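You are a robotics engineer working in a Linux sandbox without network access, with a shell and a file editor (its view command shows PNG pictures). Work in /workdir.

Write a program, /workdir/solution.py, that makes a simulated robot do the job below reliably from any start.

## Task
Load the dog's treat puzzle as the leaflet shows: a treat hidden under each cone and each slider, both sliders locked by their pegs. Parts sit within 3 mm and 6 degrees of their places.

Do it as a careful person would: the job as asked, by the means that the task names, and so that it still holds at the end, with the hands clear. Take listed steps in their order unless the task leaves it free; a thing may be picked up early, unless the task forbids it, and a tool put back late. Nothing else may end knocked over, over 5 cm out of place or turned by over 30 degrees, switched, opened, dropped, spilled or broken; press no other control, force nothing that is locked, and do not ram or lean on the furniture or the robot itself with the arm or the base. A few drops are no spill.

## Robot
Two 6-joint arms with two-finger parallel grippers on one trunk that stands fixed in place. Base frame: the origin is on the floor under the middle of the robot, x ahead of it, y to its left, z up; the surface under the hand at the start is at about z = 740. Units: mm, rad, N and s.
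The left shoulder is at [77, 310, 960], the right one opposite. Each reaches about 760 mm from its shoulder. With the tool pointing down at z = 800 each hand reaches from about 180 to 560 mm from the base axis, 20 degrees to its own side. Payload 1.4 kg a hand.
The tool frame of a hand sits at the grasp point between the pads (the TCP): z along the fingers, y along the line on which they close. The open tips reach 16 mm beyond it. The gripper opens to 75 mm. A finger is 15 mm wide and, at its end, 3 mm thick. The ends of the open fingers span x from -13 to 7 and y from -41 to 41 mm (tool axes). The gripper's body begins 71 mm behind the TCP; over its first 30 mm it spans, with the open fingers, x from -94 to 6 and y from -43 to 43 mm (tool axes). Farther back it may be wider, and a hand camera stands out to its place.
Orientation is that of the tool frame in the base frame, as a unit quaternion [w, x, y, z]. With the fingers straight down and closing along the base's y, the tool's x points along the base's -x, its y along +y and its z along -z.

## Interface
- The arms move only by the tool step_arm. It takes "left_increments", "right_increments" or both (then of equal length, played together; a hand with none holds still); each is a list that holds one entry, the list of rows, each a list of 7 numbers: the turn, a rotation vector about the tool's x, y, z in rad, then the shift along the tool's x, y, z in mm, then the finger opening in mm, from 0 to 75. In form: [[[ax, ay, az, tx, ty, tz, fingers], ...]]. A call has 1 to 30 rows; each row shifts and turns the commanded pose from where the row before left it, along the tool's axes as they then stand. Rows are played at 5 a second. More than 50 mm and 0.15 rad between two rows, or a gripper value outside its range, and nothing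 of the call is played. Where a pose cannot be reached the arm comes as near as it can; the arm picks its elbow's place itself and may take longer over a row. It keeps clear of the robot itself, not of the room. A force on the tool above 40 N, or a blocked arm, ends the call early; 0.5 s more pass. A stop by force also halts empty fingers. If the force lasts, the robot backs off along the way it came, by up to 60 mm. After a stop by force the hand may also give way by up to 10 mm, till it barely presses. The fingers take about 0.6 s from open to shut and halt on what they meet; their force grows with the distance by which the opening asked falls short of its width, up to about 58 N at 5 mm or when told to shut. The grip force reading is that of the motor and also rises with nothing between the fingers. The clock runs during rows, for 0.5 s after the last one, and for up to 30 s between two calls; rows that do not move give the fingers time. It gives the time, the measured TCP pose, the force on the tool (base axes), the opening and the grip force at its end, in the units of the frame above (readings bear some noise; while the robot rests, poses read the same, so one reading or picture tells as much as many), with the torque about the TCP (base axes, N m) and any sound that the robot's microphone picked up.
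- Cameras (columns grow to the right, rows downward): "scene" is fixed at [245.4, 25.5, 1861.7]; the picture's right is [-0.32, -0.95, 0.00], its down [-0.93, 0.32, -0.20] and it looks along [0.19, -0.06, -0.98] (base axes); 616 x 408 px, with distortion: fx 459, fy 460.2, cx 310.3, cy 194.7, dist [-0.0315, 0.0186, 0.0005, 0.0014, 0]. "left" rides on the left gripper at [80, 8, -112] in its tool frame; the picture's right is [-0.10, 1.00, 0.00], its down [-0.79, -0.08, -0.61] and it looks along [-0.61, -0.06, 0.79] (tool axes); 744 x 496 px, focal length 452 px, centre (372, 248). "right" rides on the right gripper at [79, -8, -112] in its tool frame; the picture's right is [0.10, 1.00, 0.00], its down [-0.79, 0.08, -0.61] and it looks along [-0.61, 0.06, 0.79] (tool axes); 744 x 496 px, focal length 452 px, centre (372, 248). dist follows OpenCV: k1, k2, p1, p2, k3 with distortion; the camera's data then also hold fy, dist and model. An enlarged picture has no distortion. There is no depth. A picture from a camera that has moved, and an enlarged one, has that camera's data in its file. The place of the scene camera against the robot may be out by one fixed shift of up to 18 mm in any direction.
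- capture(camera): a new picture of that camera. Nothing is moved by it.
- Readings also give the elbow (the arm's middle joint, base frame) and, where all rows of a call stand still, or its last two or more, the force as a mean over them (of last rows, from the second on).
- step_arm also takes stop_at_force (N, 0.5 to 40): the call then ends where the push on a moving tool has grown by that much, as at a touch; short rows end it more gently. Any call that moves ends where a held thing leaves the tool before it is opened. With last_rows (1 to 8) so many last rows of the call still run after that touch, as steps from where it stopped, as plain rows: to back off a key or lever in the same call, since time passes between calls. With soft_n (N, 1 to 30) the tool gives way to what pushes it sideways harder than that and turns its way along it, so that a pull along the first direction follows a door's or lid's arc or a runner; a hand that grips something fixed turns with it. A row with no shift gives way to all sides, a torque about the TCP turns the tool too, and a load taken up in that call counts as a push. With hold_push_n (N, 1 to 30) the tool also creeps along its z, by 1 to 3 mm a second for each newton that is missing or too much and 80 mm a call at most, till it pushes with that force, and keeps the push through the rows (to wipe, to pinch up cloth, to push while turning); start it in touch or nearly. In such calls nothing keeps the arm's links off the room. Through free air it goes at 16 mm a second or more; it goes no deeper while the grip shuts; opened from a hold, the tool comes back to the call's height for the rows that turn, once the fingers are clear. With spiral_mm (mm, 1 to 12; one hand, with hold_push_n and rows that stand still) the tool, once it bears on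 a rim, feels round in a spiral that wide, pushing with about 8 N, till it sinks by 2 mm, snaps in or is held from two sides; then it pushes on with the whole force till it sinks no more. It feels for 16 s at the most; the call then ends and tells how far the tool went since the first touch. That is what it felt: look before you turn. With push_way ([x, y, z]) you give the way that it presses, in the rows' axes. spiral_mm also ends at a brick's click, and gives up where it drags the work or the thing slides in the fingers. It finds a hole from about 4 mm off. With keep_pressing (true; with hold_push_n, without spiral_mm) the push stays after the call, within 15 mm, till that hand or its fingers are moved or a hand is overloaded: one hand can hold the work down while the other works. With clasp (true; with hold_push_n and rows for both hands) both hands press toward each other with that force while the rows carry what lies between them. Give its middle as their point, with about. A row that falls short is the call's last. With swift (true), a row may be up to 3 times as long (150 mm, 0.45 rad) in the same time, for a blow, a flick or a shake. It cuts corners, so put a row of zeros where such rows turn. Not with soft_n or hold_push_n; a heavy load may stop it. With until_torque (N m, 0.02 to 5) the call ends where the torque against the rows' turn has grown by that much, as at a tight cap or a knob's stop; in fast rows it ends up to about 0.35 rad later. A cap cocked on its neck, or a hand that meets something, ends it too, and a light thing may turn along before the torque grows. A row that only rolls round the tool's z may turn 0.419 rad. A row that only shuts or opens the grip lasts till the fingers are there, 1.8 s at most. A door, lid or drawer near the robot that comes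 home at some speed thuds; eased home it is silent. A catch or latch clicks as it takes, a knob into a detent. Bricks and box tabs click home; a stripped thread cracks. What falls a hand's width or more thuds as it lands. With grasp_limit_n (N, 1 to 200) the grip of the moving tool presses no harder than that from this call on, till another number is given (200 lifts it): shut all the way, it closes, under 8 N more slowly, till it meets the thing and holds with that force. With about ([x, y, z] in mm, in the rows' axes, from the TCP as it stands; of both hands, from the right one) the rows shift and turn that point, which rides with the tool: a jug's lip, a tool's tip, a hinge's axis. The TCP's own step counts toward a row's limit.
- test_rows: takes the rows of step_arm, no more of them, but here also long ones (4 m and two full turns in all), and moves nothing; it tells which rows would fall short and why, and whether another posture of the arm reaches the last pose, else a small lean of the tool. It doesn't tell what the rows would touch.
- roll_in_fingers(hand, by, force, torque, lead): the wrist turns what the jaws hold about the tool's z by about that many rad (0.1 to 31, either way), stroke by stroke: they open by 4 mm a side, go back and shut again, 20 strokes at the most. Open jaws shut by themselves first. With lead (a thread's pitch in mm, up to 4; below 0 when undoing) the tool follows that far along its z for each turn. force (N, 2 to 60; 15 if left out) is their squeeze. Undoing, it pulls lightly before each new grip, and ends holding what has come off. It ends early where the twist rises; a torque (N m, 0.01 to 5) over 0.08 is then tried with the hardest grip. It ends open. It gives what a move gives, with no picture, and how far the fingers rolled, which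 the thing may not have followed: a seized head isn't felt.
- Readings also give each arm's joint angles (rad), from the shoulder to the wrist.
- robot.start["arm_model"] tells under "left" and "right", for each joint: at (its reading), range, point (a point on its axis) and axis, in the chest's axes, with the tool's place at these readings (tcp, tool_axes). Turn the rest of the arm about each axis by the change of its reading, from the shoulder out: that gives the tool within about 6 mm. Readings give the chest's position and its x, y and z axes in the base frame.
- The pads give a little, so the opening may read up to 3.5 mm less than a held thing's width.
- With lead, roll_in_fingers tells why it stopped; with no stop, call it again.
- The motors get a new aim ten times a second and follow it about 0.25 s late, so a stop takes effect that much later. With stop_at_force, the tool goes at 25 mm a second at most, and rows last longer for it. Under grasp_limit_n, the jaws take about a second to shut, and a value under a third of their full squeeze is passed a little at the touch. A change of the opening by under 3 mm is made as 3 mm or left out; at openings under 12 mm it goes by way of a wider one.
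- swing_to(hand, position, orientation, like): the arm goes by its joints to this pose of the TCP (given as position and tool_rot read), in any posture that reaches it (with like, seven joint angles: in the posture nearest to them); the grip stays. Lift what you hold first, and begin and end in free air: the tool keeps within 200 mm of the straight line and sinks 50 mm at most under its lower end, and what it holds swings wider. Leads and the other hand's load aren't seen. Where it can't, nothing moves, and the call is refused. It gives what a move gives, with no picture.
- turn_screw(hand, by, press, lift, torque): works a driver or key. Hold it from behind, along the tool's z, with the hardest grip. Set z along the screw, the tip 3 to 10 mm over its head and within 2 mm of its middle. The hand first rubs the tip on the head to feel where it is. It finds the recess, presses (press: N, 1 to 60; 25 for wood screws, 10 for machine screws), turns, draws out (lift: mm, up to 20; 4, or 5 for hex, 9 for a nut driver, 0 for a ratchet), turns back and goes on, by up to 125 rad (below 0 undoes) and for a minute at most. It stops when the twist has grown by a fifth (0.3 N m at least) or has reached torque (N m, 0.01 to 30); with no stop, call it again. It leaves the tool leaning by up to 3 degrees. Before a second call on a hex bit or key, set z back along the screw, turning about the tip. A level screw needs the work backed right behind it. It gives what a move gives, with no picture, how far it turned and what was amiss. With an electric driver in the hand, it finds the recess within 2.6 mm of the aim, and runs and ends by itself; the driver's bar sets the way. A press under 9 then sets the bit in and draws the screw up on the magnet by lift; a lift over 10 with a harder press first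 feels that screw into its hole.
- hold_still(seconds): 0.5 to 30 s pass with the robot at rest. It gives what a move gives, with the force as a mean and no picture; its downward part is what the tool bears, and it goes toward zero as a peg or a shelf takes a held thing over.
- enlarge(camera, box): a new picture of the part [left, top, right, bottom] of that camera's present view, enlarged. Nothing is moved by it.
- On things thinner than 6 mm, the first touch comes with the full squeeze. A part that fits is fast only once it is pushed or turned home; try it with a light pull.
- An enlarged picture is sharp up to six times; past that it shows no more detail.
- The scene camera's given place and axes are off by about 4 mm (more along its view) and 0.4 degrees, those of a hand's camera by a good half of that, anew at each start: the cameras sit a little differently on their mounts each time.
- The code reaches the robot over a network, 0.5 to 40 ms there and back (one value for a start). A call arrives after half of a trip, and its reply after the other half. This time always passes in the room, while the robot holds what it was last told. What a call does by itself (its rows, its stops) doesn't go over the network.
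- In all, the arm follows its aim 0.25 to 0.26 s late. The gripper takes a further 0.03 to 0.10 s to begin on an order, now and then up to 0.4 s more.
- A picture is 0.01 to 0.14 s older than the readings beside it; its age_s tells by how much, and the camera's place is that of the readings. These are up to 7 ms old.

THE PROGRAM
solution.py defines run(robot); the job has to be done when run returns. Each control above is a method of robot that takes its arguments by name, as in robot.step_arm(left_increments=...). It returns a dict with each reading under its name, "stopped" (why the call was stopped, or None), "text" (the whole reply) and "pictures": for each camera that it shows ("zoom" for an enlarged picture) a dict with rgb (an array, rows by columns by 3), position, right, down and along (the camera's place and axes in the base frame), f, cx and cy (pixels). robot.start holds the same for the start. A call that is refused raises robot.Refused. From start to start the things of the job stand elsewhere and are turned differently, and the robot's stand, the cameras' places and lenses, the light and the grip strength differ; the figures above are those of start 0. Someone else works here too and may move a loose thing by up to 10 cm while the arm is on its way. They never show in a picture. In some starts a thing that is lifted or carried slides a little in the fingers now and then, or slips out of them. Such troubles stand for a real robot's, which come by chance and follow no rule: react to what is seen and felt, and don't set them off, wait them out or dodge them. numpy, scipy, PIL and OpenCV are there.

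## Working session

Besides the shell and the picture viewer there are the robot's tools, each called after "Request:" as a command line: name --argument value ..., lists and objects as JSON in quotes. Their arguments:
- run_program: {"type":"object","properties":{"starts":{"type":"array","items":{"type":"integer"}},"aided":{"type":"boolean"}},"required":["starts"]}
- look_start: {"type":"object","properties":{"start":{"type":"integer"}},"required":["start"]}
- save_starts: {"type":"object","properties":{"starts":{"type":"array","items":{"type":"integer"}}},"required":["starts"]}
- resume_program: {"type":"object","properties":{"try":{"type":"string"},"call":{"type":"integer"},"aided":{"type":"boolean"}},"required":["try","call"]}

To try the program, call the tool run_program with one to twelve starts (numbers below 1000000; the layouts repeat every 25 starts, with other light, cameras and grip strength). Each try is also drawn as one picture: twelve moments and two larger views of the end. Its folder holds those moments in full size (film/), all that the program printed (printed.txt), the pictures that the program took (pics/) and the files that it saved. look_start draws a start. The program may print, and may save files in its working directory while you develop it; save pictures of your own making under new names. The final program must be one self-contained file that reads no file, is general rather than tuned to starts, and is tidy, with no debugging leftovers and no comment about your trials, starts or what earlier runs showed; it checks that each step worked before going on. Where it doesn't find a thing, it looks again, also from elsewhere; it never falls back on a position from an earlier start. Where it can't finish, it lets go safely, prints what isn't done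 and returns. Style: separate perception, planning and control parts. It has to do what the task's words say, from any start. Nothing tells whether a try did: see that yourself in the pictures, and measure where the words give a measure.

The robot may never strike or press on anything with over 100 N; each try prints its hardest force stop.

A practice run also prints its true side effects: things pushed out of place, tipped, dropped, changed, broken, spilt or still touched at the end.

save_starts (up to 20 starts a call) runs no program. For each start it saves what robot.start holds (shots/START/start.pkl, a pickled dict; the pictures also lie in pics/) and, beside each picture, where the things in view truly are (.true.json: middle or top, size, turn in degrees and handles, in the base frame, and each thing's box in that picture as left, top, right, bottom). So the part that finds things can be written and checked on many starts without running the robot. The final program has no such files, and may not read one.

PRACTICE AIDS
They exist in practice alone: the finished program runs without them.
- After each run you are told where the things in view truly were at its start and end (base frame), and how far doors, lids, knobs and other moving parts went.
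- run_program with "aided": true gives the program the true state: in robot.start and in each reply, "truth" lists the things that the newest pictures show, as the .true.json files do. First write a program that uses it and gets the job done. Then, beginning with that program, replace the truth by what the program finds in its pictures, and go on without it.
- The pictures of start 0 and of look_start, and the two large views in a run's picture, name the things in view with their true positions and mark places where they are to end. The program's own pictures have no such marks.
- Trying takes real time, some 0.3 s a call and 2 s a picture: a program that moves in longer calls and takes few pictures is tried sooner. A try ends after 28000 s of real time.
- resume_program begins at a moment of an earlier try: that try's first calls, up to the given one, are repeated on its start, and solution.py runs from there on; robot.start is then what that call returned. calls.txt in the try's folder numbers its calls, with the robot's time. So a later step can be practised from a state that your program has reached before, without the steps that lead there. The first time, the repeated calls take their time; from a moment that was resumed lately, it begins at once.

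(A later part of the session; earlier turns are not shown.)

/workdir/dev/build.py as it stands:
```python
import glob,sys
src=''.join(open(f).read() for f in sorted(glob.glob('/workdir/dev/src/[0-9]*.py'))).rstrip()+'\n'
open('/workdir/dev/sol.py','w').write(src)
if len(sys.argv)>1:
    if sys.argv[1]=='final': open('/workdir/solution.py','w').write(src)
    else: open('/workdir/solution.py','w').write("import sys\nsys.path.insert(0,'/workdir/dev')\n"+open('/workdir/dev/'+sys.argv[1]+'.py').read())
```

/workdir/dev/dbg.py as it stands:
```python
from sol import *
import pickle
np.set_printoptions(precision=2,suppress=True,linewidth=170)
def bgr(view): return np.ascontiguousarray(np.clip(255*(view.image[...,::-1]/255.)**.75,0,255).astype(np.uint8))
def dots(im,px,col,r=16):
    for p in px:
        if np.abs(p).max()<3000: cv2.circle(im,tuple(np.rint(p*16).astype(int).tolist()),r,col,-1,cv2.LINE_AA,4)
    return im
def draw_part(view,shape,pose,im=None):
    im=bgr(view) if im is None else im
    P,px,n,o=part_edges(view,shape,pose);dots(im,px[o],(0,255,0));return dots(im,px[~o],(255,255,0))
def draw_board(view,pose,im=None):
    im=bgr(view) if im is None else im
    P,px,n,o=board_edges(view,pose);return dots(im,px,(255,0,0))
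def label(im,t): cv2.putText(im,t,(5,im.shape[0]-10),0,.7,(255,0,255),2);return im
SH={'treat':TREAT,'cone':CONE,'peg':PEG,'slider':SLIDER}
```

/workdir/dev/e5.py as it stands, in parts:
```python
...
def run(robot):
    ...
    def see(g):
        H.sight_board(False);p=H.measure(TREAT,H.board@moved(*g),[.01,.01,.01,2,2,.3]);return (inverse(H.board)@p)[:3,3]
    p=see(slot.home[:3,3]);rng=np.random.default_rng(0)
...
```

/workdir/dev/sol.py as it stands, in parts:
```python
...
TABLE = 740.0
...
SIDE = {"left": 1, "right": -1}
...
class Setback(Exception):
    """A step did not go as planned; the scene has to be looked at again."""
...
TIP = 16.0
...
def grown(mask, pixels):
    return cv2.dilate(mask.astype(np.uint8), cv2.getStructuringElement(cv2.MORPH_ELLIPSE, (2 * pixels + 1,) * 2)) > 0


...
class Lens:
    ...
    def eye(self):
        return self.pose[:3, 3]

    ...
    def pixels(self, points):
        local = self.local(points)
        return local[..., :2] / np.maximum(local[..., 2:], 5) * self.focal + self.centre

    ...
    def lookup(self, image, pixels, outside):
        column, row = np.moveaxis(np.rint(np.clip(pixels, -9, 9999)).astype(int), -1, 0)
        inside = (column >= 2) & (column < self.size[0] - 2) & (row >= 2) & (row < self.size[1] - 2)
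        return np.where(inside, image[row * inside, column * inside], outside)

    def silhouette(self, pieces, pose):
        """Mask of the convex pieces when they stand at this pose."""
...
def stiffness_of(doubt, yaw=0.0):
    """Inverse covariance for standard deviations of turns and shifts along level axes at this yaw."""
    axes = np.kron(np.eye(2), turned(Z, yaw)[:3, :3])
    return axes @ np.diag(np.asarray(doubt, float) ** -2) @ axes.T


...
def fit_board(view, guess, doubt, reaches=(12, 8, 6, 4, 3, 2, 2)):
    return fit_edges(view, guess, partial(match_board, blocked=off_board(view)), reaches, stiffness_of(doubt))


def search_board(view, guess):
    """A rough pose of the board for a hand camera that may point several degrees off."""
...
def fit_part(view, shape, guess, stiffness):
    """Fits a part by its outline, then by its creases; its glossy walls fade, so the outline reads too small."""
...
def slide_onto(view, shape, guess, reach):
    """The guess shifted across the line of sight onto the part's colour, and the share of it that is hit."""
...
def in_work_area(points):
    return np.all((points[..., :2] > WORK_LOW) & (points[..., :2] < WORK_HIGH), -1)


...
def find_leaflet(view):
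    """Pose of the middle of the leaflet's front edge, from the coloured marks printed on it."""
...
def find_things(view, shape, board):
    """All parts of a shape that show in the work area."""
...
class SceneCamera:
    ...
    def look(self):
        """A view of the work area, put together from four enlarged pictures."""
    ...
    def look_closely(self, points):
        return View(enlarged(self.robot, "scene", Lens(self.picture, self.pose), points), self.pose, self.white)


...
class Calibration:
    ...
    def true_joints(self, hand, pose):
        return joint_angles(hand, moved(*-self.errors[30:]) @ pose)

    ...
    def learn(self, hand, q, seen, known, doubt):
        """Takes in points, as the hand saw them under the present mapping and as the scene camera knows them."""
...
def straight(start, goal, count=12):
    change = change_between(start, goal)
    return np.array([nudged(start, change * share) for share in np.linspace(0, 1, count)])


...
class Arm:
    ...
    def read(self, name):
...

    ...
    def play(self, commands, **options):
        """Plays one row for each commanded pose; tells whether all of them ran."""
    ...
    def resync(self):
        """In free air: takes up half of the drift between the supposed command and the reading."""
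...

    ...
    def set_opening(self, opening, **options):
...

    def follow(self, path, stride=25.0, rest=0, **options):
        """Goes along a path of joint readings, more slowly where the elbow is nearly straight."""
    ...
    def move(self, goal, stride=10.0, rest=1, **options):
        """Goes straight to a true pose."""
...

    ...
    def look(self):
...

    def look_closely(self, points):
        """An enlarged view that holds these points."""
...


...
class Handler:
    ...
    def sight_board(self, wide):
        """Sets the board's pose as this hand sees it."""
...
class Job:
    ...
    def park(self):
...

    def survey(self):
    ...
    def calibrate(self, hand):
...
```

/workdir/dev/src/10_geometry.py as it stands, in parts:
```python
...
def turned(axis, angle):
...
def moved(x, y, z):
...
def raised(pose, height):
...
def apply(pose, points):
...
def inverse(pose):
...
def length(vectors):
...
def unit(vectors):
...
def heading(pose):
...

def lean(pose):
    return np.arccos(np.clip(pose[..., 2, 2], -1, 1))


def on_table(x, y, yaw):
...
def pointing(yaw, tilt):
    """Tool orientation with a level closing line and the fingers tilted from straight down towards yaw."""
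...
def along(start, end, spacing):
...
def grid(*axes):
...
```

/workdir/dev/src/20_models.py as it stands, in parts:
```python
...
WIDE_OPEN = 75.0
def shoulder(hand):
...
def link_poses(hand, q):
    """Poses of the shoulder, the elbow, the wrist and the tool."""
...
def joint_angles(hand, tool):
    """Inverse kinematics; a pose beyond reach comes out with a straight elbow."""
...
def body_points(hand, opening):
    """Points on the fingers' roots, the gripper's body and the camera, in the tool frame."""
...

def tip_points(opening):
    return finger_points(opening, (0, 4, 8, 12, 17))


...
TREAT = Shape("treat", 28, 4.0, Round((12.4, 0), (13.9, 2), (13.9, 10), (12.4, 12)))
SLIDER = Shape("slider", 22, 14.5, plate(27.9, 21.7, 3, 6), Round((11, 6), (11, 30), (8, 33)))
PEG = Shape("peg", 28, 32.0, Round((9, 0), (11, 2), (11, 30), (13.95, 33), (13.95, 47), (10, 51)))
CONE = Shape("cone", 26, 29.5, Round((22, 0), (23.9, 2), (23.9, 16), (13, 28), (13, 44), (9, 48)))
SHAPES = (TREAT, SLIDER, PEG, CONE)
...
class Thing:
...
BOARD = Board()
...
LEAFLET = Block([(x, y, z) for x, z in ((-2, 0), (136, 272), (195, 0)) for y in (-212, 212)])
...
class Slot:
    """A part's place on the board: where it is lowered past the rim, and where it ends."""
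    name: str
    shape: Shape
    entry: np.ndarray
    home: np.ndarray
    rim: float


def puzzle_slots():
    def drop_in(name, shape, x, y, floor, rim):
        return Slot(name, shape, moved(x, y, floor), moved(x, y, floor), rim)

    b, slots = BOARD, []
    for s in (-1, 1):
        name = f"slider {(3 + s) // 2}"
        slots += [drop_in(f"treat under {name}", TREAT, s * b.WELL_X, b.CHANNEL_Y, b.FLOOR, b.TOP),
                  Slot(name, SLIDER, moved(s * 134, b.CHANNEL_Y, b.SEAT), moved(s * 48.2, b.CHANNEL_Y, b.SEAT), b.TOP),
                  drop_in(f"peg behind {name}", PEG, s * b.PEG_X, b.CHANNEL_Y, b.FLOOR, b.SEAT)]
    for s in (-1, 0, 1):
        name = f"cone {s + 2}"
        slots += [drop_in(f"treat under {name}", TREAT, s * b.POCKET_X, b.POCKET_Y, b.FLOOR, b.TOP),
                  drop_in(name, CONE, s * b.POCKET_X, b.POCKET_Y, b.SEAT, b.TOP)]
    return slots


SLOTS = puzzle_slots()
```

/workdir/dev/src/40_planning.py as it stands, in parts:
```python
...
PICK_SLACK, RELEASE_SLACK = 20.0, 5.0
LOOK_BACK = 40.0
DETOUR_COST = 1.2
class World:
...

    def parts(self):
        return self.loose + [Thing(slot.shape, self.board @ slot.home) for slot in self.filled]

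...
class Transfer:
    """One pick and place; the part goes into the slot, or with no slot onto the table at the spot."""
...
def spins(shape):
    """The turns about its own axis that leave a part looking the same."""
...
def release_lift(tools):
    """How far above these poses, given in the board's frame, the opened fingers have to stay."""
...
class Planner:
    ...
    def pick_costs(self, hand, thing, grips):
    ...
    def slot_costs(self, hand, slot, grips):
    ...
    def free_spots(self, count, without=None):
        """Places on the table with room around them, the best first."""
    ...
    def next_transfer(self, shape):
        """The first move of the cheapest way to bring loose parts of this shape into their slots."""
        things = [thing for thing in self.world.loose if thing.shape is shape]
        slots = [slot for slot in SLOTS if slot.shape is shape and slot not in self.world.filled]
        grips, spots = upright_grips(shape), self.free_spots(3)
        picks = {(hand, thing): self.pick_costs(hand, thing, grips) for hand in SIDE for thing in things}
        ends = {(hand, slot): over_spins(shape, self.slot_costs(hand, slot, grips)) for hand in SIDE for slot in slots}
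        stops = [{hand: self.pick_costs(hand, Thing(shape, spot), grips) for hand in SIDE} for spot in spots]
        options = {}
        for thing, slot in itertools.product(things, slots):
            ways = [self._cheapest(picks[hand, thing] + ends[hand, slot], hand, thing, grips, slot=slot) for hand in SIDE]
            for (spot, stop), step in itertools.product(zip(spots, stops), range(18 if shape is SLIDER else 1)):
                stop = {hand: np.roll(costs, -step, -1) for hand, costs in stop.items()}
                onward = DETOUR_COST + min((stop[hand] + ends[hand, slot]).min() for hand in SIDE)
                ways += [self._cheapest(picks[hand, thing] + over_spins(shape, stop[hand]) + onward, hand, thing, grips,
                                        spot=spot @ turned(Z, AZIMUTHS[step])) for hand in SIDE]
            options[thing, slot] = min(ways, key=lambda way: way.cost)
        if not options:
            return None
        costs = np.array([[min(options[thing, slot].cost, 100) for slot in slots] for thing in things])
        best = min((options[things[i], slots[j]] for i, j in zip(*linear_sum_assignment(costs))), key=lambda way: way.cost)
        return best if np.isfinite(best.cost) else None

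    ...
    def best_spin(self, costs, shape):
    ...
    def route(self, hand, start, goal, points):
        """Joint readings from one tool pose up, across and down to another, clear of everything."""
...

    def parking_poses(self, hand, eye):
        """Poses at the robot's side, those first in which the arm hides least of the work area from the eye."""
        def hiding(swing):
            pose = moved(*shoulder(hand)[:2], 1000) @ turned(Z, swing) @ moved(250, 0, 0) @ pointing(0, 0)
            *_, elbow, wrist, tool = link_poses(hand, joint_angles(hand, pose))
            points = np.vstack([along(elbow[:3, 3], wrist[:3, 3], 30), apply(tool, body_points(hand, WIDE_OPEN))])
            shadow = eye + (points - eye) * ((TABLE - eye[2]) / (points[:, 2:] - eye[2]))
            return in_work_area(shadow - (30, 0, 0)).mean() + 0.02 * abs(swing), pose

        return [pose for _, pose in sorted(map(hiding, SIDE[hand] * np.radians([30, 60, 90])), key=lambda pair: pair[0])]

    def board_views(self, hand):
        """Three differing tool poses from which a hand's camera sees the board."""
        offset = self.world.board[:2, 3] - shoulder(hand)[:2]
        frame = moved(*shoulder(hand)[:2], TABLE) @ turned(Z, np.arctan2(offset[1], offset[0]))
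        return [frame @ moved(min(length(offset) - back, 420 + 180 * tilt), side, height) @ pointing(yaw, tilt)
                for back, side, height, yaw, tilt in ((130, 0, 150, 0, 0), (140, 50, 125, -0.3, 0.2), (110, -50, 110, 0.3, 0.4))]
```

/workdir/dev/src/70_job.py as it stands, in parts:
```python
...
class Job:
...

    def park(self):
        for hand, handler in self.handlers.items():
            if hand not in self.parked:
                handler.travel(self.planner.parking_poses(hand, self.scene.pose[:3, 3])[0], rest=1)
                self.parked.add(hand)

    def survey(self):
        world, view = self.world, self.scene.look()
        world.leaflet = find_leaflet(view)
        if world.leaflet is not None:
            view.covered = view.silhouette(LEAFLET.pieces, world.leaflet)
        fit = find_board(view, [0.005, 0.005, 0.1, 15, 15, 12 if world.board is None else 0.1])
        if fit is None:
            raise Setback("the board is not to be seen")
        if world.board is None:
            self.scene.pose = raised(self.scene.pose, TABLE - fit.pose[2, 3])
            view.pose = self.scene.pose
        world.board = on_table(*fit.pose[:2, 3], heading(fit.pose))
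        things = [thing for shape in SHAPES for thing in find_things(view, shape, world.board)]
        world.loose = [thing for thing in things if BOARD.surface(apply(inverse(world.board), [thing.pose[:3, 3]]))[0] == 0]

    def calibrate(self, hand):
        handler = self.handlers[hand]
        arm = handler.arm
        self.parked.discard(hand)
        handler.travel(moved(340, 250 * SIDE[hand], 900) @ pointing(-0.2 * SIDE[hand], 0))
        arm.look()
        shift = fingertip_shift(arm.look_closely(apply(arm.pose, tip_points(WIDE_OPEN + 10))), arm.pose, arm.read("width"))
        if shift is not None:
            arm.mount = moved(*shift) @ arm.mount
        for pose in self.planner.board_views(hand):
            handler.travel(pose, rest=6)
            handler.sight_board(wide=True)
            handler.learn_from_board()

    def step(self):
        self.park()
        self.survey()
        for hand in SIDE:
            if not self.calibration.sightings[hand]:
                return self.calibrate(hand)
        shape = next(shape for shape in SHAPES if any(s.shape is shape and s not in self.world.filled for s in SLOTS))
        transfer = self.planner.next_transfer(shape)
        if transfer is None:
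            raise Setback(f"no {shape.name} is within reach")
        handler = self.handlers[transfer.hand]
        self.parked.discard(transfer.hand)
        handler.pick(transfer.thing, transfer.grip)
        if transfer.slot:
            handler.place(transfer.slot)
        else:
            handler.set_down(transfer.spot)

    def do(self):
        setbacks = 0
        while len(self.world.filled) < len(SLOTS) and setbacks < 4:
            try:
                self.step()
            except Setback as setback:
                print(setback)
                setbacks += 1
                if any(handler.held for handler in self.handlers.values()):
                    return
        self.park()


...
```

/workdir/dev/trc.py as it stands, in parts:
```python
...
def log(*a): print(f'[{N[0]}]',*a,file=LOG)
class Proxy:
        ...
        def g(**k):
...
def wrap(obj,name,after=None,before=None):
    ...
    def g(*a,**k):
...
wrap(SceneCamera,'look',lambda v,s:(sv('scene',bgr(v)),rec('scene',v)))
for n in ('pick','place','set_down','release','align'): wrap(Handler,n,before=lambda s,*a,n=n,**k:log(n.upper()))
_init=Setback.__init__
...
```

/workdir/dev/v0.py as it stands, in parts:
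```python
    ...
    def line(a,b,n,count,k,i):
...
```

Request:
run_program --starts '[0]'

```text
start 0: the program crashed; ended at 24 s after 15 calls; force stops 0; side effects: none; picture: runs/015_start0/film.png
truly, at the start (base frame, mm): puzzle board middle [509.0, -101.0, 756.0], turned -173.0 degrees; round dog treat middle [400.0, 80.0, 746.0], turned 7.0 degrees; round dog treat middle [316.0, 102.0, 746.0], turned 156.0 degrees; round dog treat middle [504.0, 226.0, 746.0], turned 102.0 degrees; round dog treat middle [436.0, -370.0, 746.0], turned 73.0 degrees; round dog treat middle [370.0, -400.0, 746.0], turned 121.0 degrees; puzzle cone middle [495.0, 86.0, 764.0], turned 66.0 degrees; puzzle cone middle [522.0, 163.0, 764.0], turned -75.0 degrees; puzzle cone middle [530.0, -473.0, 764.0], turned 51.0 degrees; puzzle slider middle [630.0, 67.0, 756.0], turned -99.0 degrees; locking peg middle [594.0, 189.0, 765.0], turned -15.0 degrees; puzzle slider middle [694.0, -287.0, 756.0], turned -8.0 degrees; locking peg middle [569.0, -272.0, 765.0], turned -97.0 degrees
truly, at the end (base frame, mm): puzzle board middle [413.0, -94.0, 756.0], turned -173.0 degrees; round dog treat middle [400.0, 80.0, 746.0], turned 7.0 degrees; round dog treat middle [316.0, 102.0, 746.0], turned 156.0 degrees; round dog treat middle [504.0, 226.0, 746.0], turned 102.0 degrees; puzzle cone middle [495.0, 86.0, 764.0], turned 66.0 degrees; puzzle cone middle [522.0, 163.0, 764.0], turned -75.0 degrees; puzzle cone middle [530.0, -473.0, 764.0], turned 51.0 degrees; puzzle slider middle [630.0, 67.0, 756.0], turned -99.0 degrees; locking peg middle [594.0, 189.0, 765.0], turned -15.0 degrees; puzzle slider middle [694.0, -287.0, 756.0], turned -8.0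 degrees; locking peg middle [569.0, -272.0, 765.0], turned -97.0 degrees; puzzle leaflet middle [824.0, -30.0, 873.0], turned -86.0 degrees
Traceback (most recent call last):
  File "solution.py", line 6, in run
    job.park();job.survey();job.calibrate('right')
                            ~~~~~~~~~~~~~^^^^^^^^^
  File "/workdir/dev/sol.py", line 1359, in calibrate
    handler.sight_board(wide=True)
    ~~~~~~~~~~~~~~~~~~~^^^^^^^^^^^
  File "/workdir/dev/sol.py", line 1214, in sight_board
    raise Setback("the board is not where it should be")
sol.Setback: the board is not where it should be
```

```bash
cd /workdir/dev && cat >> trc.py <<'EOF'
def ready(job,hands):
    for h in hands:
        for k in range(3):
            job.park();job.survey()
            try: job.calibrate(h);break
            except Setback: pass
EOF
sed -i "s/job.park();job.survey();job.calibrate('right')/ready(job,['right'])/" e5.py e4.py; python3 build.py e5
```

```text
(no output)
```

Request:
run_program --starts '[0]'

```text
start 0: the program crashed; ended at 49 s after 32 calls; force stops 0; side effects: dp treat is still touched; picture: runs/016_start0/film.png
truly, at the start (base frame, mm): puzzle board middle [509.0, -101.0, 756.0], turned -173.0 degrees; round dog treat middle [400.0, 80.0, 746.0], turned 7.0 degrees; round dog treat middle [316.0, 102.0, 746.0], turned 156.0 degrees; round dog treat middle [504.0, 226.0, 746.0], turned 102.0 degrees; round dog treat middle [436.0, -370.0, 746.0], turned 73.0 degrees; round dog treat middle [370.0, -400.0, 746.0], turned 121.0 degrees; puzzle cone middle [495.0, 86.0, 764.0], turned 66.0 degrees; puzzle cone middle [522.0, 163.0, 764.0], turned -75.0 degrees; puzzle cone middle [530.0, -473.0, 764.0], turned 51.0 degrees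; puzzle slider middle [630.0, 67.0, 756.0], turned -99.0 degrees; locking peg middle [594.0, 189.0, 765.0], turned -15.0 degrees; puzzle slider middle [694.0, -287.0, 756.0], turned -8.0 degrees; locking peg middle [569.0, -272.0, 765.0], turned -97.0 degrees
truly, at the end (base frame, mm): puzzle board middle [429.0, -137.0, 756.0], turned -172.0 degrees; round dog treat middle [400.0, 80.0, 746.0], turned 7.0 degrees; round dog treat middle [316.0, 102.0, 746.0], turned 156.0 degrees; round dog treat middle [504.0, 226.0, 746.0], turned 102.0 degrees; round dog treat middle [408.0, -64.0, 831.0], turned 31.0 degrees; round dog treat middle [370.0, -400.0, 746.0], turned 121.0 degrees; puzzle cone middle [495.0, 86.0, 764.0], turned 66.0 degrees; puzzle cone middle [522.0, 163.0, 764.0], turned -75.0 degrees; puzzle cone middle [530.0, -473.0, 764.0], turned 51.0 degrees; puzzle slider middle [630.0, 67.0, 756.0], turned -99.0 degrees; locking peg middle [594.0, 189.0, 765.0], turned -15.0 degrees; puzzle slider middle [694.0, -287.0, 756.0], turned -8.0 degrees; locking peg middle [569.0, -272.0, 765.0], turned -97.0 degrees; puzzle leaflet middle [824.0, -30.0, 873.0], turned -86.0 degrees
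Traceback (most recent call last):
  File "solution.py", line 11, in run
    H.pick(th,grips[i,j]);H.place(slot)
                          ~~~~~~~^^^^^^
  File "/workdir/dev/trc.py", line 26, in g
    r=f(*a,**k)
  File "/workdir/dev/sol.py", line 1278, in place
    self.sight_board(wide=True)
    ~~~~~~~~~~~~~~~~^^^^^^^^^^^
  File "/workdir/dev/sol.py", line 1214, in sight_board
    raise Setback("the board is not where it should be")
sol.Setback: the board is not where it should be
```

```bash
cd /workdir/dev && python3 - <<'EOF'
s=open('src/20_models.py').read()
s=s.replace('''def tip_points(opening):''','''def arm_pieces(hand, q):
    """Convex pieces that hold the whole arm, with a margin."""
    upper, elbow, wrist, tool = link_poses(hand, q)
    ball = 62 * unit(grid(*[(-1, 0, 1)] * 3))
    joints = [upper[:3, 3], elbow[:3, 3], apply(elbow, [(-60, 0, 0)])[0], wrist[:3, 3], apply(tool, [(-44, 0, -150)])[0]]
    gripper = apply(tool, np.vstack([body_points(hand, WIDE_OPEN), tip_points(WIDE_OPEN)]))
    return [np.vstack([a + ball, b + ball]) for a, b in zip(joints, joints[1:])] + [np.vstack(gripper[:, None] + ball / 5)]


def tip_points(opening):''')
s=s.replace('''    rim: float

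''','''    rim: float
    cover: "Slot" = None

''')
a=s.index('def puzzle_slots');b=s.index('SLOTS = puzzle_slots')
s=s[:a]+'''def puzzle_slots():
    def drop_in(name, shape, x, y, floor, rim, cover=None):
        return Slot(name, shape, moved(x, y, floor), moved(x, y, floor), rim, cover)

    b, slots = BOARD, []
    for number, s in enumerate((-1, 1), 1):
        slider = Slot(f"slider {number}", SLIDER, *(moved(s * x, b.CHANNEL_Y, b.SEAT) for x in (134, b.WELL_X)), b.TOP)
        slots += [drop_in(f"treat under {slider.name}", TREAT, s * b.WELL_X, b.CHANNEL_Y, b.FLOOR, b.TOP, slider),
                  slider, drop_in(f"peg behind {slider.name}", PEG, s * b.PEG_X, b.CHANNEL_Y, b.FLOOR, b.SEAT)]
    for number, s in enumerate((-1, 0, 1), 1):
        cone = drop_in(f"cone {number}", CONE, s * b.POCKET_X, b.POCKET_Y, b.SEAT, b.TOP)
        slots += [drop_in(f"treat under {cone.name}", TREAT, s * b.POCKET_X, b.POCKET_Y, b.FLOOR, b.TOP, cone), cone]
    return slots


'''+s[b:]
open('src/20_models.py','w').write(s)

s=open('src/40_planning.py').read()
a=s.index('    def parking_poses');b=s.index('    def board_views')
s=s[:a]+'''    def onward(self, hand, held):
        """The best slot or, failing that, spot on the table for a part that is already in the fingers."""
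        grips = turned(Z, spins(held.shape)) @ inverse(held.pose)
        ways = [Transfer(self.slot_costs(hand, slot, grips).min(), hand, held, None, slot=slot)
                for slot in self.world.vacant(held.shape)]
        ways += [Transfer(DETOUR_COST + 1 + self.pick_costs(hand, Thing(held.shape, spot), grips).min(), hand, held, None,
                          spot=spot) for spot in self.free_spots(8)]
        return min(ways, key=lambda way: way.cost)

    def parking_poses(self, hand, eye):
        """Poses at the robot's side, those first in which the arm hides least of the work area from the eye."""
        def hiding(swing):
            pose = moved(*shoulder(hand)[:2], 1000) @ turned(Z, swing) @ moved(250, 0, 0) @ pointing(0, 0)
            *_, elbow, wrist, tool = link_poses(hand, joint_angles(hand, pose))
            points = np.vstack([along(elbow[:3, 3], wrist[:3, 3], 30), apply(tool, body_points(hand, WIDE_OPEN))])
            shadow = eye + (points - eye) * ((TABLE - eye[2]) / (points[:, 2:] - eye[2]))
            return in_work_area(shadow - (30, 0, 0)).mean() + 0.02 * abs(swing), pose

        return [pose for _, pose in sorted(map(hiding, SIDE[hand] * np.radians([30, 60, 90])), key=lambda pair: pair[0])]

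    @staticmethod
    def waiting_pose(hand):
        """A pose low over the table and out of the way, for a hand that holds a part."""
        return moved(390, 300 * SIDE[hand], TABLE + 110) @ pointing(0, 0.3)

'''+s[b:]
s=s.replace('''    def parts(self):''','''    def vacant(self, shape):
        return [slot for slot in SLOTS if slot.shape is shape and slot not in self.filled]

    def parts(self):''')
s=s.replace("slots = [slot for slot in SLOTS if slot.shape is shape and slot not in self.world.filled]","slots = self.world.vacant(shape)")
open('src/40_planning.py','w').write(s)
EOF
cat > src/60_skills.py <<'EOF'
# ---------------------------------------------------------------- control: picking and placing

GENTLE, FIRM = 3, 20
SEARCH = [(0, 0), (0, 0), (0, 1), (0, -1), (1, 0), (-1, 0), (0, 2), (0, -2)]


class Handler:
    """Picks parts up and puts them down with one arm.

    `held` is the part in the fingers, in the tool frame, and `board` the board's pose as this hand last saw it.
    """

    def __init__(self, arm, world, planner):
        self.arm, self.hand, self.world, self.planner = arm, arm.hand, world, planner
        self.held = self.board = None

    def travel(self, goal, rest=4):
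        arm = self.arm
        points = [body_points(self.hand, arm.read("width")), tip_points(arm.read("width"))]
        if self.held:
            points.append(apply(self.held.pose, self.held.shape.corners[::3]))
        if not arm.follow(self.planner.route(self.hand, arm.pose, goal, np.vstack(points)), rest=rest):
            raise Setback(f"the {self.hand} arm was stopped: {arm.reply['stopped']}")
        arm.resync()

    def measure(self, shape, guess, doubt):
        """A part's pose from an enlarged picture; the doubts are along the hand's forward, sideways and upward axes."""
        view = self.arm.look_closely(apply(guess, shape.corners * 1.2 - (0, 0, 0.1 * shape.height)))
        view.board = self.board
        fit = fit_part(view, shape, guess, stiffness_of(doubt, bearing(self.arm.pose)))
        if fit.matched < 12 or fit.share < 0.3:
            raise Setback(f"the {shape.name} is not where it should be")
        return fit.pose

    def find_board(self):
        view = self.arm.look()
        self.accept_board(fit_board(view, search_board(view, self.world.board), [0.04] * 3 + [15] * 3))

    def track_board(self):
        self.accept_board(fit_board(self.arm.look(), self.board, [0.006] * 3 + [1.5] * 3, (8, 6, 4, 3, 2, 2)))

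    def accept_board(self, fit):
        if fit.matched < 40 or fit.share < 0.5:
            raise Setback("the board is not where it should be")
        self.board = fit.pose

    def learn_from_board(self):
        self.arm.calibration.learn(self.hand, self.arm.joints, apply(self.board, BOARD.outline),
                                   apply(self.world.board, BOARD.outline), [2, 2, 0.7])

    def pick(self, thing, grip):
        arm, shape = self.arm, thing.shape
        self.board = None
        arm.opening = shape.width + PICK_SLACK
        self.travel(raised(thing.pose @ grip @ moved(0, 0, -LOOK_BACK), 12), rest=8)
        pose, share = slide_onto(arm.look(), shape, thing.pose, 22)
        if share < 0.5:
            raise Setback(f"the {shape.name} is not where it should be")
        pose = self.measure(shape, pose, [0.015, 0.015, 0.1, 6, 6, 4])
        arm.move(pose @ grip @ moved(0, 0, -LOOK_BACK / 2), rest=4)
        arm.resync()
        pose = self.measure(shape, pose, [0.01, 0.01, 0.05, 3, 3, 3])
        for _ in range(3):
            arm.move(pose @ grip, stride=5, rest=2)
            pose = self.measure(shape, pose, [0.01, 0.01, 0.05, 2, 2, 2])
            if length((pose @ grip - arm.pose)[:3, 3]) < 1.6:
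                break
        self.close_on(shape, pose, GENTLE if shape is TREAT else FIRM)
        self.world.loose.remove(thing)
        arm.move(raised(arm.pose, 25), stride=6, rest=1)
        self.check_held(sideways=1.5)

    def close_on(self, shape, pose, force):
        self.arm.set_opening(0, grasp_limit_n=force)
        self.held = Thing(shape, inverse(self.arm.pose) @ pose)
        self.held.pose[1, 3] = 0
        self.check_width()

    def check_width(self):
        shape = self.held.shape
        if not -4.5 < self.arm.read("width") - shape.width < 2.5:
            self.held = None
            raise Setback(f"the {shape.name} is not in the fingers")

    def check_held(self, sideways=0.3):
        self.check_width()
        tool = self.arm.pose
        self.held.pose = inverse(tool) @ self.measure(self.held.shape, tool @ self.held.pose,
                                                      [0.015, 0.03, 0.05, 2, sideways, 2])

    def tool_for(self, place, height=0.0):
        """The tool pose that brings the held part this high over a place on the board."""
        return self.board @ raised(place, height) @ inverse(self.held.pose)

    def miss(self, place):
        """How far the held part is from a place, along the board's axes."""
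        return (inverse(self.board) @ self.arm.pose @ self.held.pose - place)[:3, 3]

    def align(self, place, tolerance):
        """Servos the held part to a place above the board."""
        for _ in range(6):
            self.arm.move(self.tool_for(place), stride=5, rest=2)
            self.arm.resync()
            self.track_board()
            self.check_held()
            if np.all(np.abs(self.miss(place)) < tolerance):
                break

    def place(self, slot):
        shape = slot.shape
        grips = turned(Z, spins(shape)) @ inverse(self.held.pose)
        spin = self.planner.best_spin(self.planner.slot_costs(self.hand, slot, grips), shape)
        entry, home = slot.entry @ spin, slot.home @ spin
        self.board = self.world.board
        self.travel(self.tool_for(entry, 85 - entry[2, 3]), rest=6)
        self.find_board()
        self.check_held()
        self.align(raised(entry, BOARD.TOP + 7 - entry[2, 3]), (2, 2, 3))
        if shape is TREAT:
            self.align(raised(home, release_lift(home @ inverse(self.held.pose))), (0.9, 0.9, 1.5))
        else:
            self.insert(entry, slot.rim - entry[2, 3])
        if shape is SLIDER:
            self.slide(entry, home)
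        self.release()
        self.world.filled.add(slot)
        self.track_board()
        self.measure(shape, self.board @ home, [0.05, 0.05, 0.05, 2, 2, 2])

    def insert(self, place, depth):
        """Lowers the held part past the rim, which is this far above its place; where it catches, it tries again."""
        tolerance = (1.5, 0.5, 1.5) if self.held.shape is SLIDER else (0.7, 0.7, 1.5)
        for offset in SEARCH:
            aim = moved(*offset, 0) @ place
            self.align(raised(aim, depth + 2.5), tolerance)
            for height in (depth - 4.5, -1.0):
                self.arm.move(self.tool_for(aim, height), stride=1.5, rest=1)
                if self.miss(place)[2] > height + 2.7:
                    break
            else:
                self.track_board()
                self.check_held()
                if self.miss(place)[2] < 2.0:
                    return
        raise Setback(f"the {self.held.shape.name} does not go in")

    def slide(self, entry, home):
        """Lets the slider settle, takes it lightly again and slides it under the lips to the channel's end."""
        arm = self.arm
        pose = arm.pose @ self.held.pose
        arm.set_opening(SLIDER.width + 6)
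        self.close_on(SLIDER, pose, GENTLE)
        self.check_held()
        inward = unit((home - entry)[:3, 3])
        for _ in range(8):
            left = -self.miss(home) @ inward
            if left < 1.0:
                return
            arm.move(self.tool_for(moved(*-inward * max(left - 22, -1.5)) @ home, -1.5), stride=3, rest=1)
            self.track_board()
            self.check_held()
        raise Setback("the slider does not slide home")

    def release(self):
        arm, shape = self.arm, self.held.shape
        arm.set_opening(shape.width + (1 if shape is TREAT else 2) * RELEASE_SLACK)
        self.held = None
        arm.move(raised(arm.pose, 28), stride=5, rest=1)

    def set_down(self, spot):
        arm, shape = self.arm, self.held.shape
        grips = turned(Z, spins(shape)) @ inverse(self.held.pose)
        spot = spot @ self.planner.best_spin(self.planner.pick_costs(self.hand, Thing(shape, spot), grips), shape)
        self.board = None
        self.travel(raised(spot, 25) @ inverse(self.held.pose))
        self.check_held()
        arm.move(raised(spot, -1) @ inverse(self.held.pose), stride=3, rest=2)
        self.release()
        self.world.loose.append(Thing(shape, spot))


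EOF
python3 - <<'EOF'
s=open('/workdir/dev/src/10_geometry.py').read()
s=s.replace('''def lean(pose):''','''def bearing(tool):
    """The level direction in which a tool faces, square to its closing line."""
    return np.arctan2(-tool[..., 0, 1], tool[..., 1, 1])


def lean(pose):''')
open('/workdir/dev/src/10_geometry.py','w').write(s)
s=open('/workdir/dev/src/70_job.py').read()
a=s.index('    def park');b=s.index('    def calibrate')
s=s[:a]+'''    def park(self):
        for hand, handler in self.handlers.items():
            if handler.held:
                handler.travel(self.planner.waiting_pose(hand), rest=1)
            elif hand not in self.parked:
                handler.travel(self.planner.parking_poses(hand, self.scene.pose[:3, 3])[0], rest=1)
                self.parked.add(hand)

    def survey(self):
        world, view = self.world, self.scene.look()
        for hand, handler in self.handlers.items():
            view.covered |= view.silhouette(arm_pieces(hand, self.calibration.true_joints(hand, handler.arm.pose)), np.eye(4))
        leaflet = find_leaflet(view)
        world.leaflet = world.leaflet if leaflet is None else leaflet
        if world.leaflet is not None:
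            view.covered |= view.silhouette(LEAFLET.pieces, world.leaflet)
        fit = find_board(view, [0.005, 0.005, 0.1, 15, 15, 12 if world.board is None else 0.1])
        if fit is None:
            raise Setback("the board is not to be seen")
        if world.board is None:
            view.pose = self.scene.pose = raised(self.scene.pose, TABLE - fit.pose[2, 3])
        world.board = on_table(*fit.pose[:2, 3], heading(fit.pose))
        hidden = [thing for thing in world.loose if view.lookup(view.covered, view.pixels(thing.pose[:3, 3]), True)]
        for slot in world.filled:
            view.covered |= grown(view.silhouette(slot.shape.pieces, world.board @ slot.home), 2)
        seen = [thing for shape in SHAPES for thing in find_things(view, shape, world.board)]
        world.loose = seen + [thing for thing in hidden
                              if all(length((thing.pose - other.pose)[:2, 3]) > 20 for other in seen)]

'''+s[b:]
s=s.replace("handler.sight_board(wide=True)","handler.find_board()")
a=s.index('        shape = next(');b=s.index('        if transfer.slot')
s=s[:a]+'''        handler = next((handler for handler in self.handlers.values() if handler.held), None)
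        if handler:
            transfer = self.planner.onward(handler.hand, handler.held)
        else:
            shape = next(shape for shape in SHAPES if self.world.vacant(shape))
            transfer = self.planner.next_transfer(shape)
            if transfer is None:
                raise Setback(f"no {shape.name} is within reach")
            handler = self.handlers[transfer.hand]
            self.parked.discard(transfer.hand)
            handler.pick(transfer.thing, transfer.grip)
'''+s[b:]
s=s.replace('''                if any(handler.held for handler in self.handlers.values()):
                    return
''','')
open('/workdir/dev/src/70_job.py','w').write(s)
s=open('/workdir/dev/trc.py').read()
s=s.replace("('pick','place','set_down','release','align')","('pick','place','set_down','release','align','insert','slide')")
s+='''
def a_meas(p,s,shape,*a,**k):
    if s.board is not None and s.held is None: b=inverse(s.board)@p;log(f'  free {shape.name} on board {b[:3,3]} axis {b[:2,2]*57.3} yaw {np.degrees(heading(b)):.1f}')
wrap(Handler,'measure',a_meas)
'''
open('/workdir/dev/trc.py','w').write(s)
s=open('/workdir/dev/e5.py').read()
s=s.replace("H.sight_board(False)","H.track_board()").replace("H.pick(th,grips[i,j]);H.place(slot)","H.pick(th,grips[i,j])\n    try: H.place(slot)\n    except Setback: job.park();job.survey();H.place(slot)")
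open('/workdir/dev/e5.py','w').write(s)
EOF
python3 build.py e5
```

```text
(no output)
```

Request:
run_program --starts '[0]'

```text
start 0: the program crashed; ended at 28 s after 17 calls; force stops 0; side effects: none; picture: runs/017_start0/film.png
truly, at the start (base frame, mm): puzzle board middle [509.0, -101.0, 756.0], turned -173.0 degrees; round dog treat middle [400.0, 80.0, 746.0], turned 7.0 degrees; round dog treat middle [316.0, 102.0, 746.0], turned 156.0 degrees; round dog treat middle [504.0, 226.0, 746.0], turned 102.0 degrees; round dog treat middle [436.0, -370.0, 746.0], turned 73.0 degrees; round dog treat middle [370.0, -400.0, 746.0], turned 121.0 degrees; puzzle cone middle [495.0, 86.0, 764.0], turned 66.0 degrees; puzzle cone middle [522.0, 163.0, 764.0], turned -75.0 degrees; puzzle cone middle [530.0, -473.0, 764.0], turned 51.0 degrees; puzzle slider middle [630.0, 67.0, 756.0], turned -99.0 degrees; locking peg middle [594.0, 189.0, 765.0], turned -15.0 degrees; puzzle slider middle [694.0, -287.0, 756.0], turned -8.0 degrees; locking peg middle [569.0, -272.0, 765.0], turned -97.0 degrees
truly, at the end (base frame, mm): puzzle board middle [509.0, -101.0, 756.0], turned -173.0 degrees; round dog treat middle [400.0, 80.0, 746.0], turned 7.0 degrees; round dog treat middle [316.0, 102.0, 746.0], turned 156.0 degrees; round dog treat middle [504.0, 226.0, 746.0], turned 102.0 degrees; round dog treat middle [469.0, -417.0, 746.0], turned 72.0 degrees; round dog treat middle [370.0, -400.0, 746.0], turned 121.0 degrees; puzzle cone middle [495.0, 86.0, 764.0], turned 66.0 degrees; puzzle cone middle [522.0, 163.0, 764.0], turned -75.0 degrees; puzzle cone middle [530.0, -473.0, 764.0], turned 51.0 degrees; puzzle slider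 middle [630.0, 67.0, 756.0], turned -99.0 degrees; locking peg middle [594.0, 189.0, 765.0], turned -15.0 degrees; puzzle slider middle [694.0, -287.0, 756.0], turned -8.0 degrees; locking peg middle [569.0, -272.0, 765.0], turned -97.0 degrees
Traceback (most recent call last):
  File "solution.py", line 11, in run
    H.pick(th,grips[i,j])
    ~~~~~~^^^^^^^^^^^^^^^
  File "/workdir/dev/trc.py", line 26, in g
    r=f(*a,**k)
  File "/workdir/dev/sol.py", line 1263, in pick
    raise Setback(f"the {shape.name} is not where it should be")
sol.Setback: the treat is not where it should be
```

```bash
cd /workdir/dev && cat > e5.py <<'EOF'
from trc import *
class Done(Exception): pass
def exp(_,H,slot):
    a=H.arm
    if 'cone' not in slot.name: return
    a.set_opening(0,grasp_limit_n=20)
    yaw=bearing(a.pose);F=turned(Z,yaw)[:3,:3]
    def see(g):
        H.track_board();p=H.measure(TREAT,H.board@moved(*g[:2],8.3),[.01,.01,.01,2,2,.3]);return (inverse(H.board)@p)[:3,3]
    p=see(slot.home[:3,3]);rng=np.random.default_rng(0)
    for tl in (.25,.55,.0):
      for press in (1.5,3,5):
        for k in range(4):
          try:
            off=p-slot.home[:3,3];off[2]=0
            want=-off if length(off)>1.5 else np.r_[unit(rng.normal(size=2))*2.8,0]-off
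            def tool(q,z): return moved(*apply(H.board,[(q[0],q[1],20.3+z)])[0])@pointing(yaw,tl)@moved(-5.5 if tl>.05 else 0,0,-TIP)
            a.move(tool(p,5),stride=5,rest=2);a.resync();H.track_board()
            def tip(): return F.T@(apply(a.pose,[(5.5 if tl>.05 else 0,0,TIP)])[0]-apply(H.board,[(p[0],p[1],20.3)])[0])
            a.move(tool(p,-press),stride=1.5,rest=1);t0=tip();f0=a.read('contact_force')
            cm=a.command;w=H.board[:3,:3]@want
            a.play(list(straight(cm,moved(*w)@cm,6)[1:]));t1=tip();p1=see(p)
            cm=a.command;a.play(list(straight(cm,raised(cm,press+8),6)[1:]));p2=see(p1)
            R=F.T@H.board[:3,:3]
            print(tl,press,'want',(R@want)[:2].round(1),'tip',t0.round(1),(t1-t0).round(1),'got',(R@(p1-p))[:2].round(1),(R@(p2-p))[:2].round(1),'off',length((p2-slot.home[:3,3])[:2]).round(1));p=p2
          except Setback as e: print(tl,press,e)
    a.move(raised(a.pose,60));raise Done
wrap(Handler,'place',exp)
def run(robot):
    try: sol.run(Proxy(robot))
    except Done: pass
EOF
python3 build.py e5
```

```text
(no output)
```

Request:
run_program --starts '[0]'

```text
start 0: the program ran to its end; ended at 476 s after 432 calls; force stops 0; side effects: none; picture: runs/018_start0/film.png
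truly, at the start (base frame, mm): puzzle board middle [509.0, -101.0, 756.0], turned -173.0 degrees; round dog treat middle [400.0, 80.0, 746.0], turned 7.0 degrees; round dog treat middle [316.0, 102.0, 746.0], turned 156.0 degrees; round dog treat middle [504.0, 226.0, 746.0], turned 102.0 degrees; round dog treat middle [436.0, -370.0, 746.0], turned 73.0 degrees; round dog treat middle [370.0, -400.0, 746.0], turned 121.0 degrees; puzzle cone middle [495.0, 86.0, 764.0], turned 66.0 degrees; puzzle cone middle [522.0, 163.0, 764.0], turned -75.0 degrees; puzzle cone middle [530.0, -473.0, 764.0], turned 51.0 degrees; puzzle slider middle [630.0, 67.0, 756.0], turned -99.0 degrees; locking peg middle [594.0, 189.0, 765.0], turned -15.0 degrees; puzzle slider middle [694.0, -287.0, 756.0], turned -8.0 degrees; locking peg middle [569.0, -272.0, 765.0], turned -97.0 degrees
truly, at the end (base frame, mm): puzzle board middle [509.0, -101.0, 756.0], turned -173.0 degrees; round dog treat middle [400.0, 80.0, 746.0], turned 7.0 degrees; round dog treat middle [410.0, -66.0, 754.0], turned 131.0 degrees; round dog treat middle [436.0, -370.0, 746.0], turned 73.0 degrees; round dog treat middle [370.0, -400.0, 746.0], turned 121.0 degrees; puzzle cone middle [495.0, 86.0, 764.0], turned 66.0 degrees; puzzle cone middle [522.0, 163.0, 764.0], turned -75.0 degrees; puzzle cone middle [530.0, -473.0, 764.0], turned 51.0 degrees; puzzle slider middle [630.0, 67.0, 756.0], turned -99.0 degrees; locking peg middle [594.0, 189.0, 765.0], turned -15.0 degrees; puzzle slider middle [694.0, -287.0, 756.0], turned -8.0 degrees; locking peg middle [569.0, -272.0, 765.0], turned -97.0 degrees; puzzle leaflet middle [824.0, -30.0, 873.0], turned -86.0 degrees
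 0.7
0.25 5 want [ 1.1 -2. ] tip [ 0.2 -0.  -0.7] [-0.1 -1.  -0.1] got [-0.1  0.1] [0. 0.] off 0.7
0.25 5 want [ 1.9 -1. ] tip [ 0.2  1.3 -0.9] [ 0.6 -0.6  0.4] got [-0.   0.1] [ 0.2 -0. ] off 0.8
0.25 5 want [1.5 1.7] tip [ 1.9  0.1 -0.4] [0.2 0.8 0.1] got [0.1 0. ] [ 0.3 -0.4] off 1.3
0.55 1.5 want [-2.3 -2. ] tip [ 2.6 -1.1  0.2] [-0.  -0.4  0.3] got [0.1 0. ] [-0.1  0.4] off 1.0
0.55 1.5 the treat is not where it should be
0.55 1.5 want [1.3 1.7] tip [ 1.2 -1.2  0.3] [1.  2.6 0.1] got [0.1 0.1] [0.5 0.2] off 1.5
0.55 1.5 want [-0.6  2.6] tip [-0.4  0.6  0.7] [ 0.4  2.4 -0. ] got [-0.6  0.1] [-0.2  0. ] off 1.3
0.55 3 want [ 1.5 -0.7] tip [ 0.2  1.9 -0.5] [ 0.9 -0.9  0.1] got [-0.3  0. ] [-0.3  0.1] off 1.0
0.55 3 want [ 0.4 -2.6] tip [0.4 0.3 0.1] [ 0.9 -1.3 -0.2] got [0.7 0. ] [ 1.6 -0.1] off 2.5
0.55 3 want [-2.5 -0. ] tip [ 0.7 -0.3 -0. ] [0.2 0.3 0.4] got [-0.7 -0. ] [0.1 0. ] off 2.6
0.55 3 want [-2.6 -0.1] tip [1.  0.2 0.2] [ 0.1 -0.3  0.2] got [ 0.9 -0.2] [0.3 0. ] off 2.9
0.55 5 want [-2.9 -0.1] tip [ 2.   0.7 -0.2] [0.6 0.4 0.4] got [-0.4 -0.1] [ 0.3 -0. ] off 3.2
0.55 5 want [-3.2 -0.1] tip [ 0.8  0.5 -0.8] [-0.  -0.2  0.3] got [-0.5 -0. ] [ 0.1 -0. ] off 3.2
0.55 5 want [-3.2 -0.1] tip [ 0.6 -0.2 -0.6] [ 0.   0.5 -0. ] got [ 0.8 -0.2] [-0.  -0.1] off 3.2
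0.55 5 want [-3.2  0. ] tip [ 0.7  0.9 -1. ] [ 0.1 -0.4  0.1] got [-0.4 -0.1] [0.2 0. ] off 3.4
0.0 1.5 want [-3.4  0. ] tip [-15.1   1.3   0.2] [-0.4 -0.1  0.5] got [-1.1 -0.2] [-0.9 -0.2] off 2.5
0.0 1.5 want [-2.5  0.3] tip [-17.5   0.2   2. ] [-0.  -0.4  0.1] got [-0.4  0.1] [-0.8 -0. ] off 1.7
0.0 1.5 want [-1.7  0.3] tip [-15.7   0.1   1.8] [ 0.2 -0.4  0.1] got [0.3 0.1] [0.3 0.1] off 2.0
0.0 1.5 the treat is not where it should be
0.0 3 want [-2.   0.2] tip [-18.5  -1.6   1.6] [0.7 0.4 0.3] got [0.4 0. ] [0.5 0.1] off 2.5
0.0 3 want [-2.5  0.2] tip [-17.2  -2.9   1.9] [1.  1.4 0.4] got [0.4 0.3] [0.2 0.2] off 2.7
0.0 3 want [-2.7  0. ] tip [-17.9  -3.1   1. ] [1.1 0.9 0.8] got [-0.2 -0.2] [0.1 0. ] off 2.7
0.0 3 want [-2.7 -0. ] tip [-17.7  -1.    2. ] [ 0.5 -0.3 -0.1] got [-0.1 -0.2] [-0.5 -0.3] off 2.3
0.0 5 want [-2.2  0.3] tip [-17.4  -1.3   1. ] [0.3 0.4 0.1] got [0.1 0.1] [0.2 0. ] off 2.5
0.0 5 want [-2.4  0.3] tip [-17.6  -2.    1.6] [0.5 1.1 0.1] got [-0.1  0.1] [-0.2  0.4] off 2.2
0.0 5 want [-2.2 -0.1] tip [-16.   -1.3   1.6] [0.7 0.2 0.4] got [-0.  -0.1] [ 0.2 -0.4] off 2.4
0.0 5 want [-2.4  0.3] tip [-18.   -0.6   1.4] [ 0.2 -0.4 -0.1] got [-0.   0.1] [-0.   0.1] off 2.4
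```

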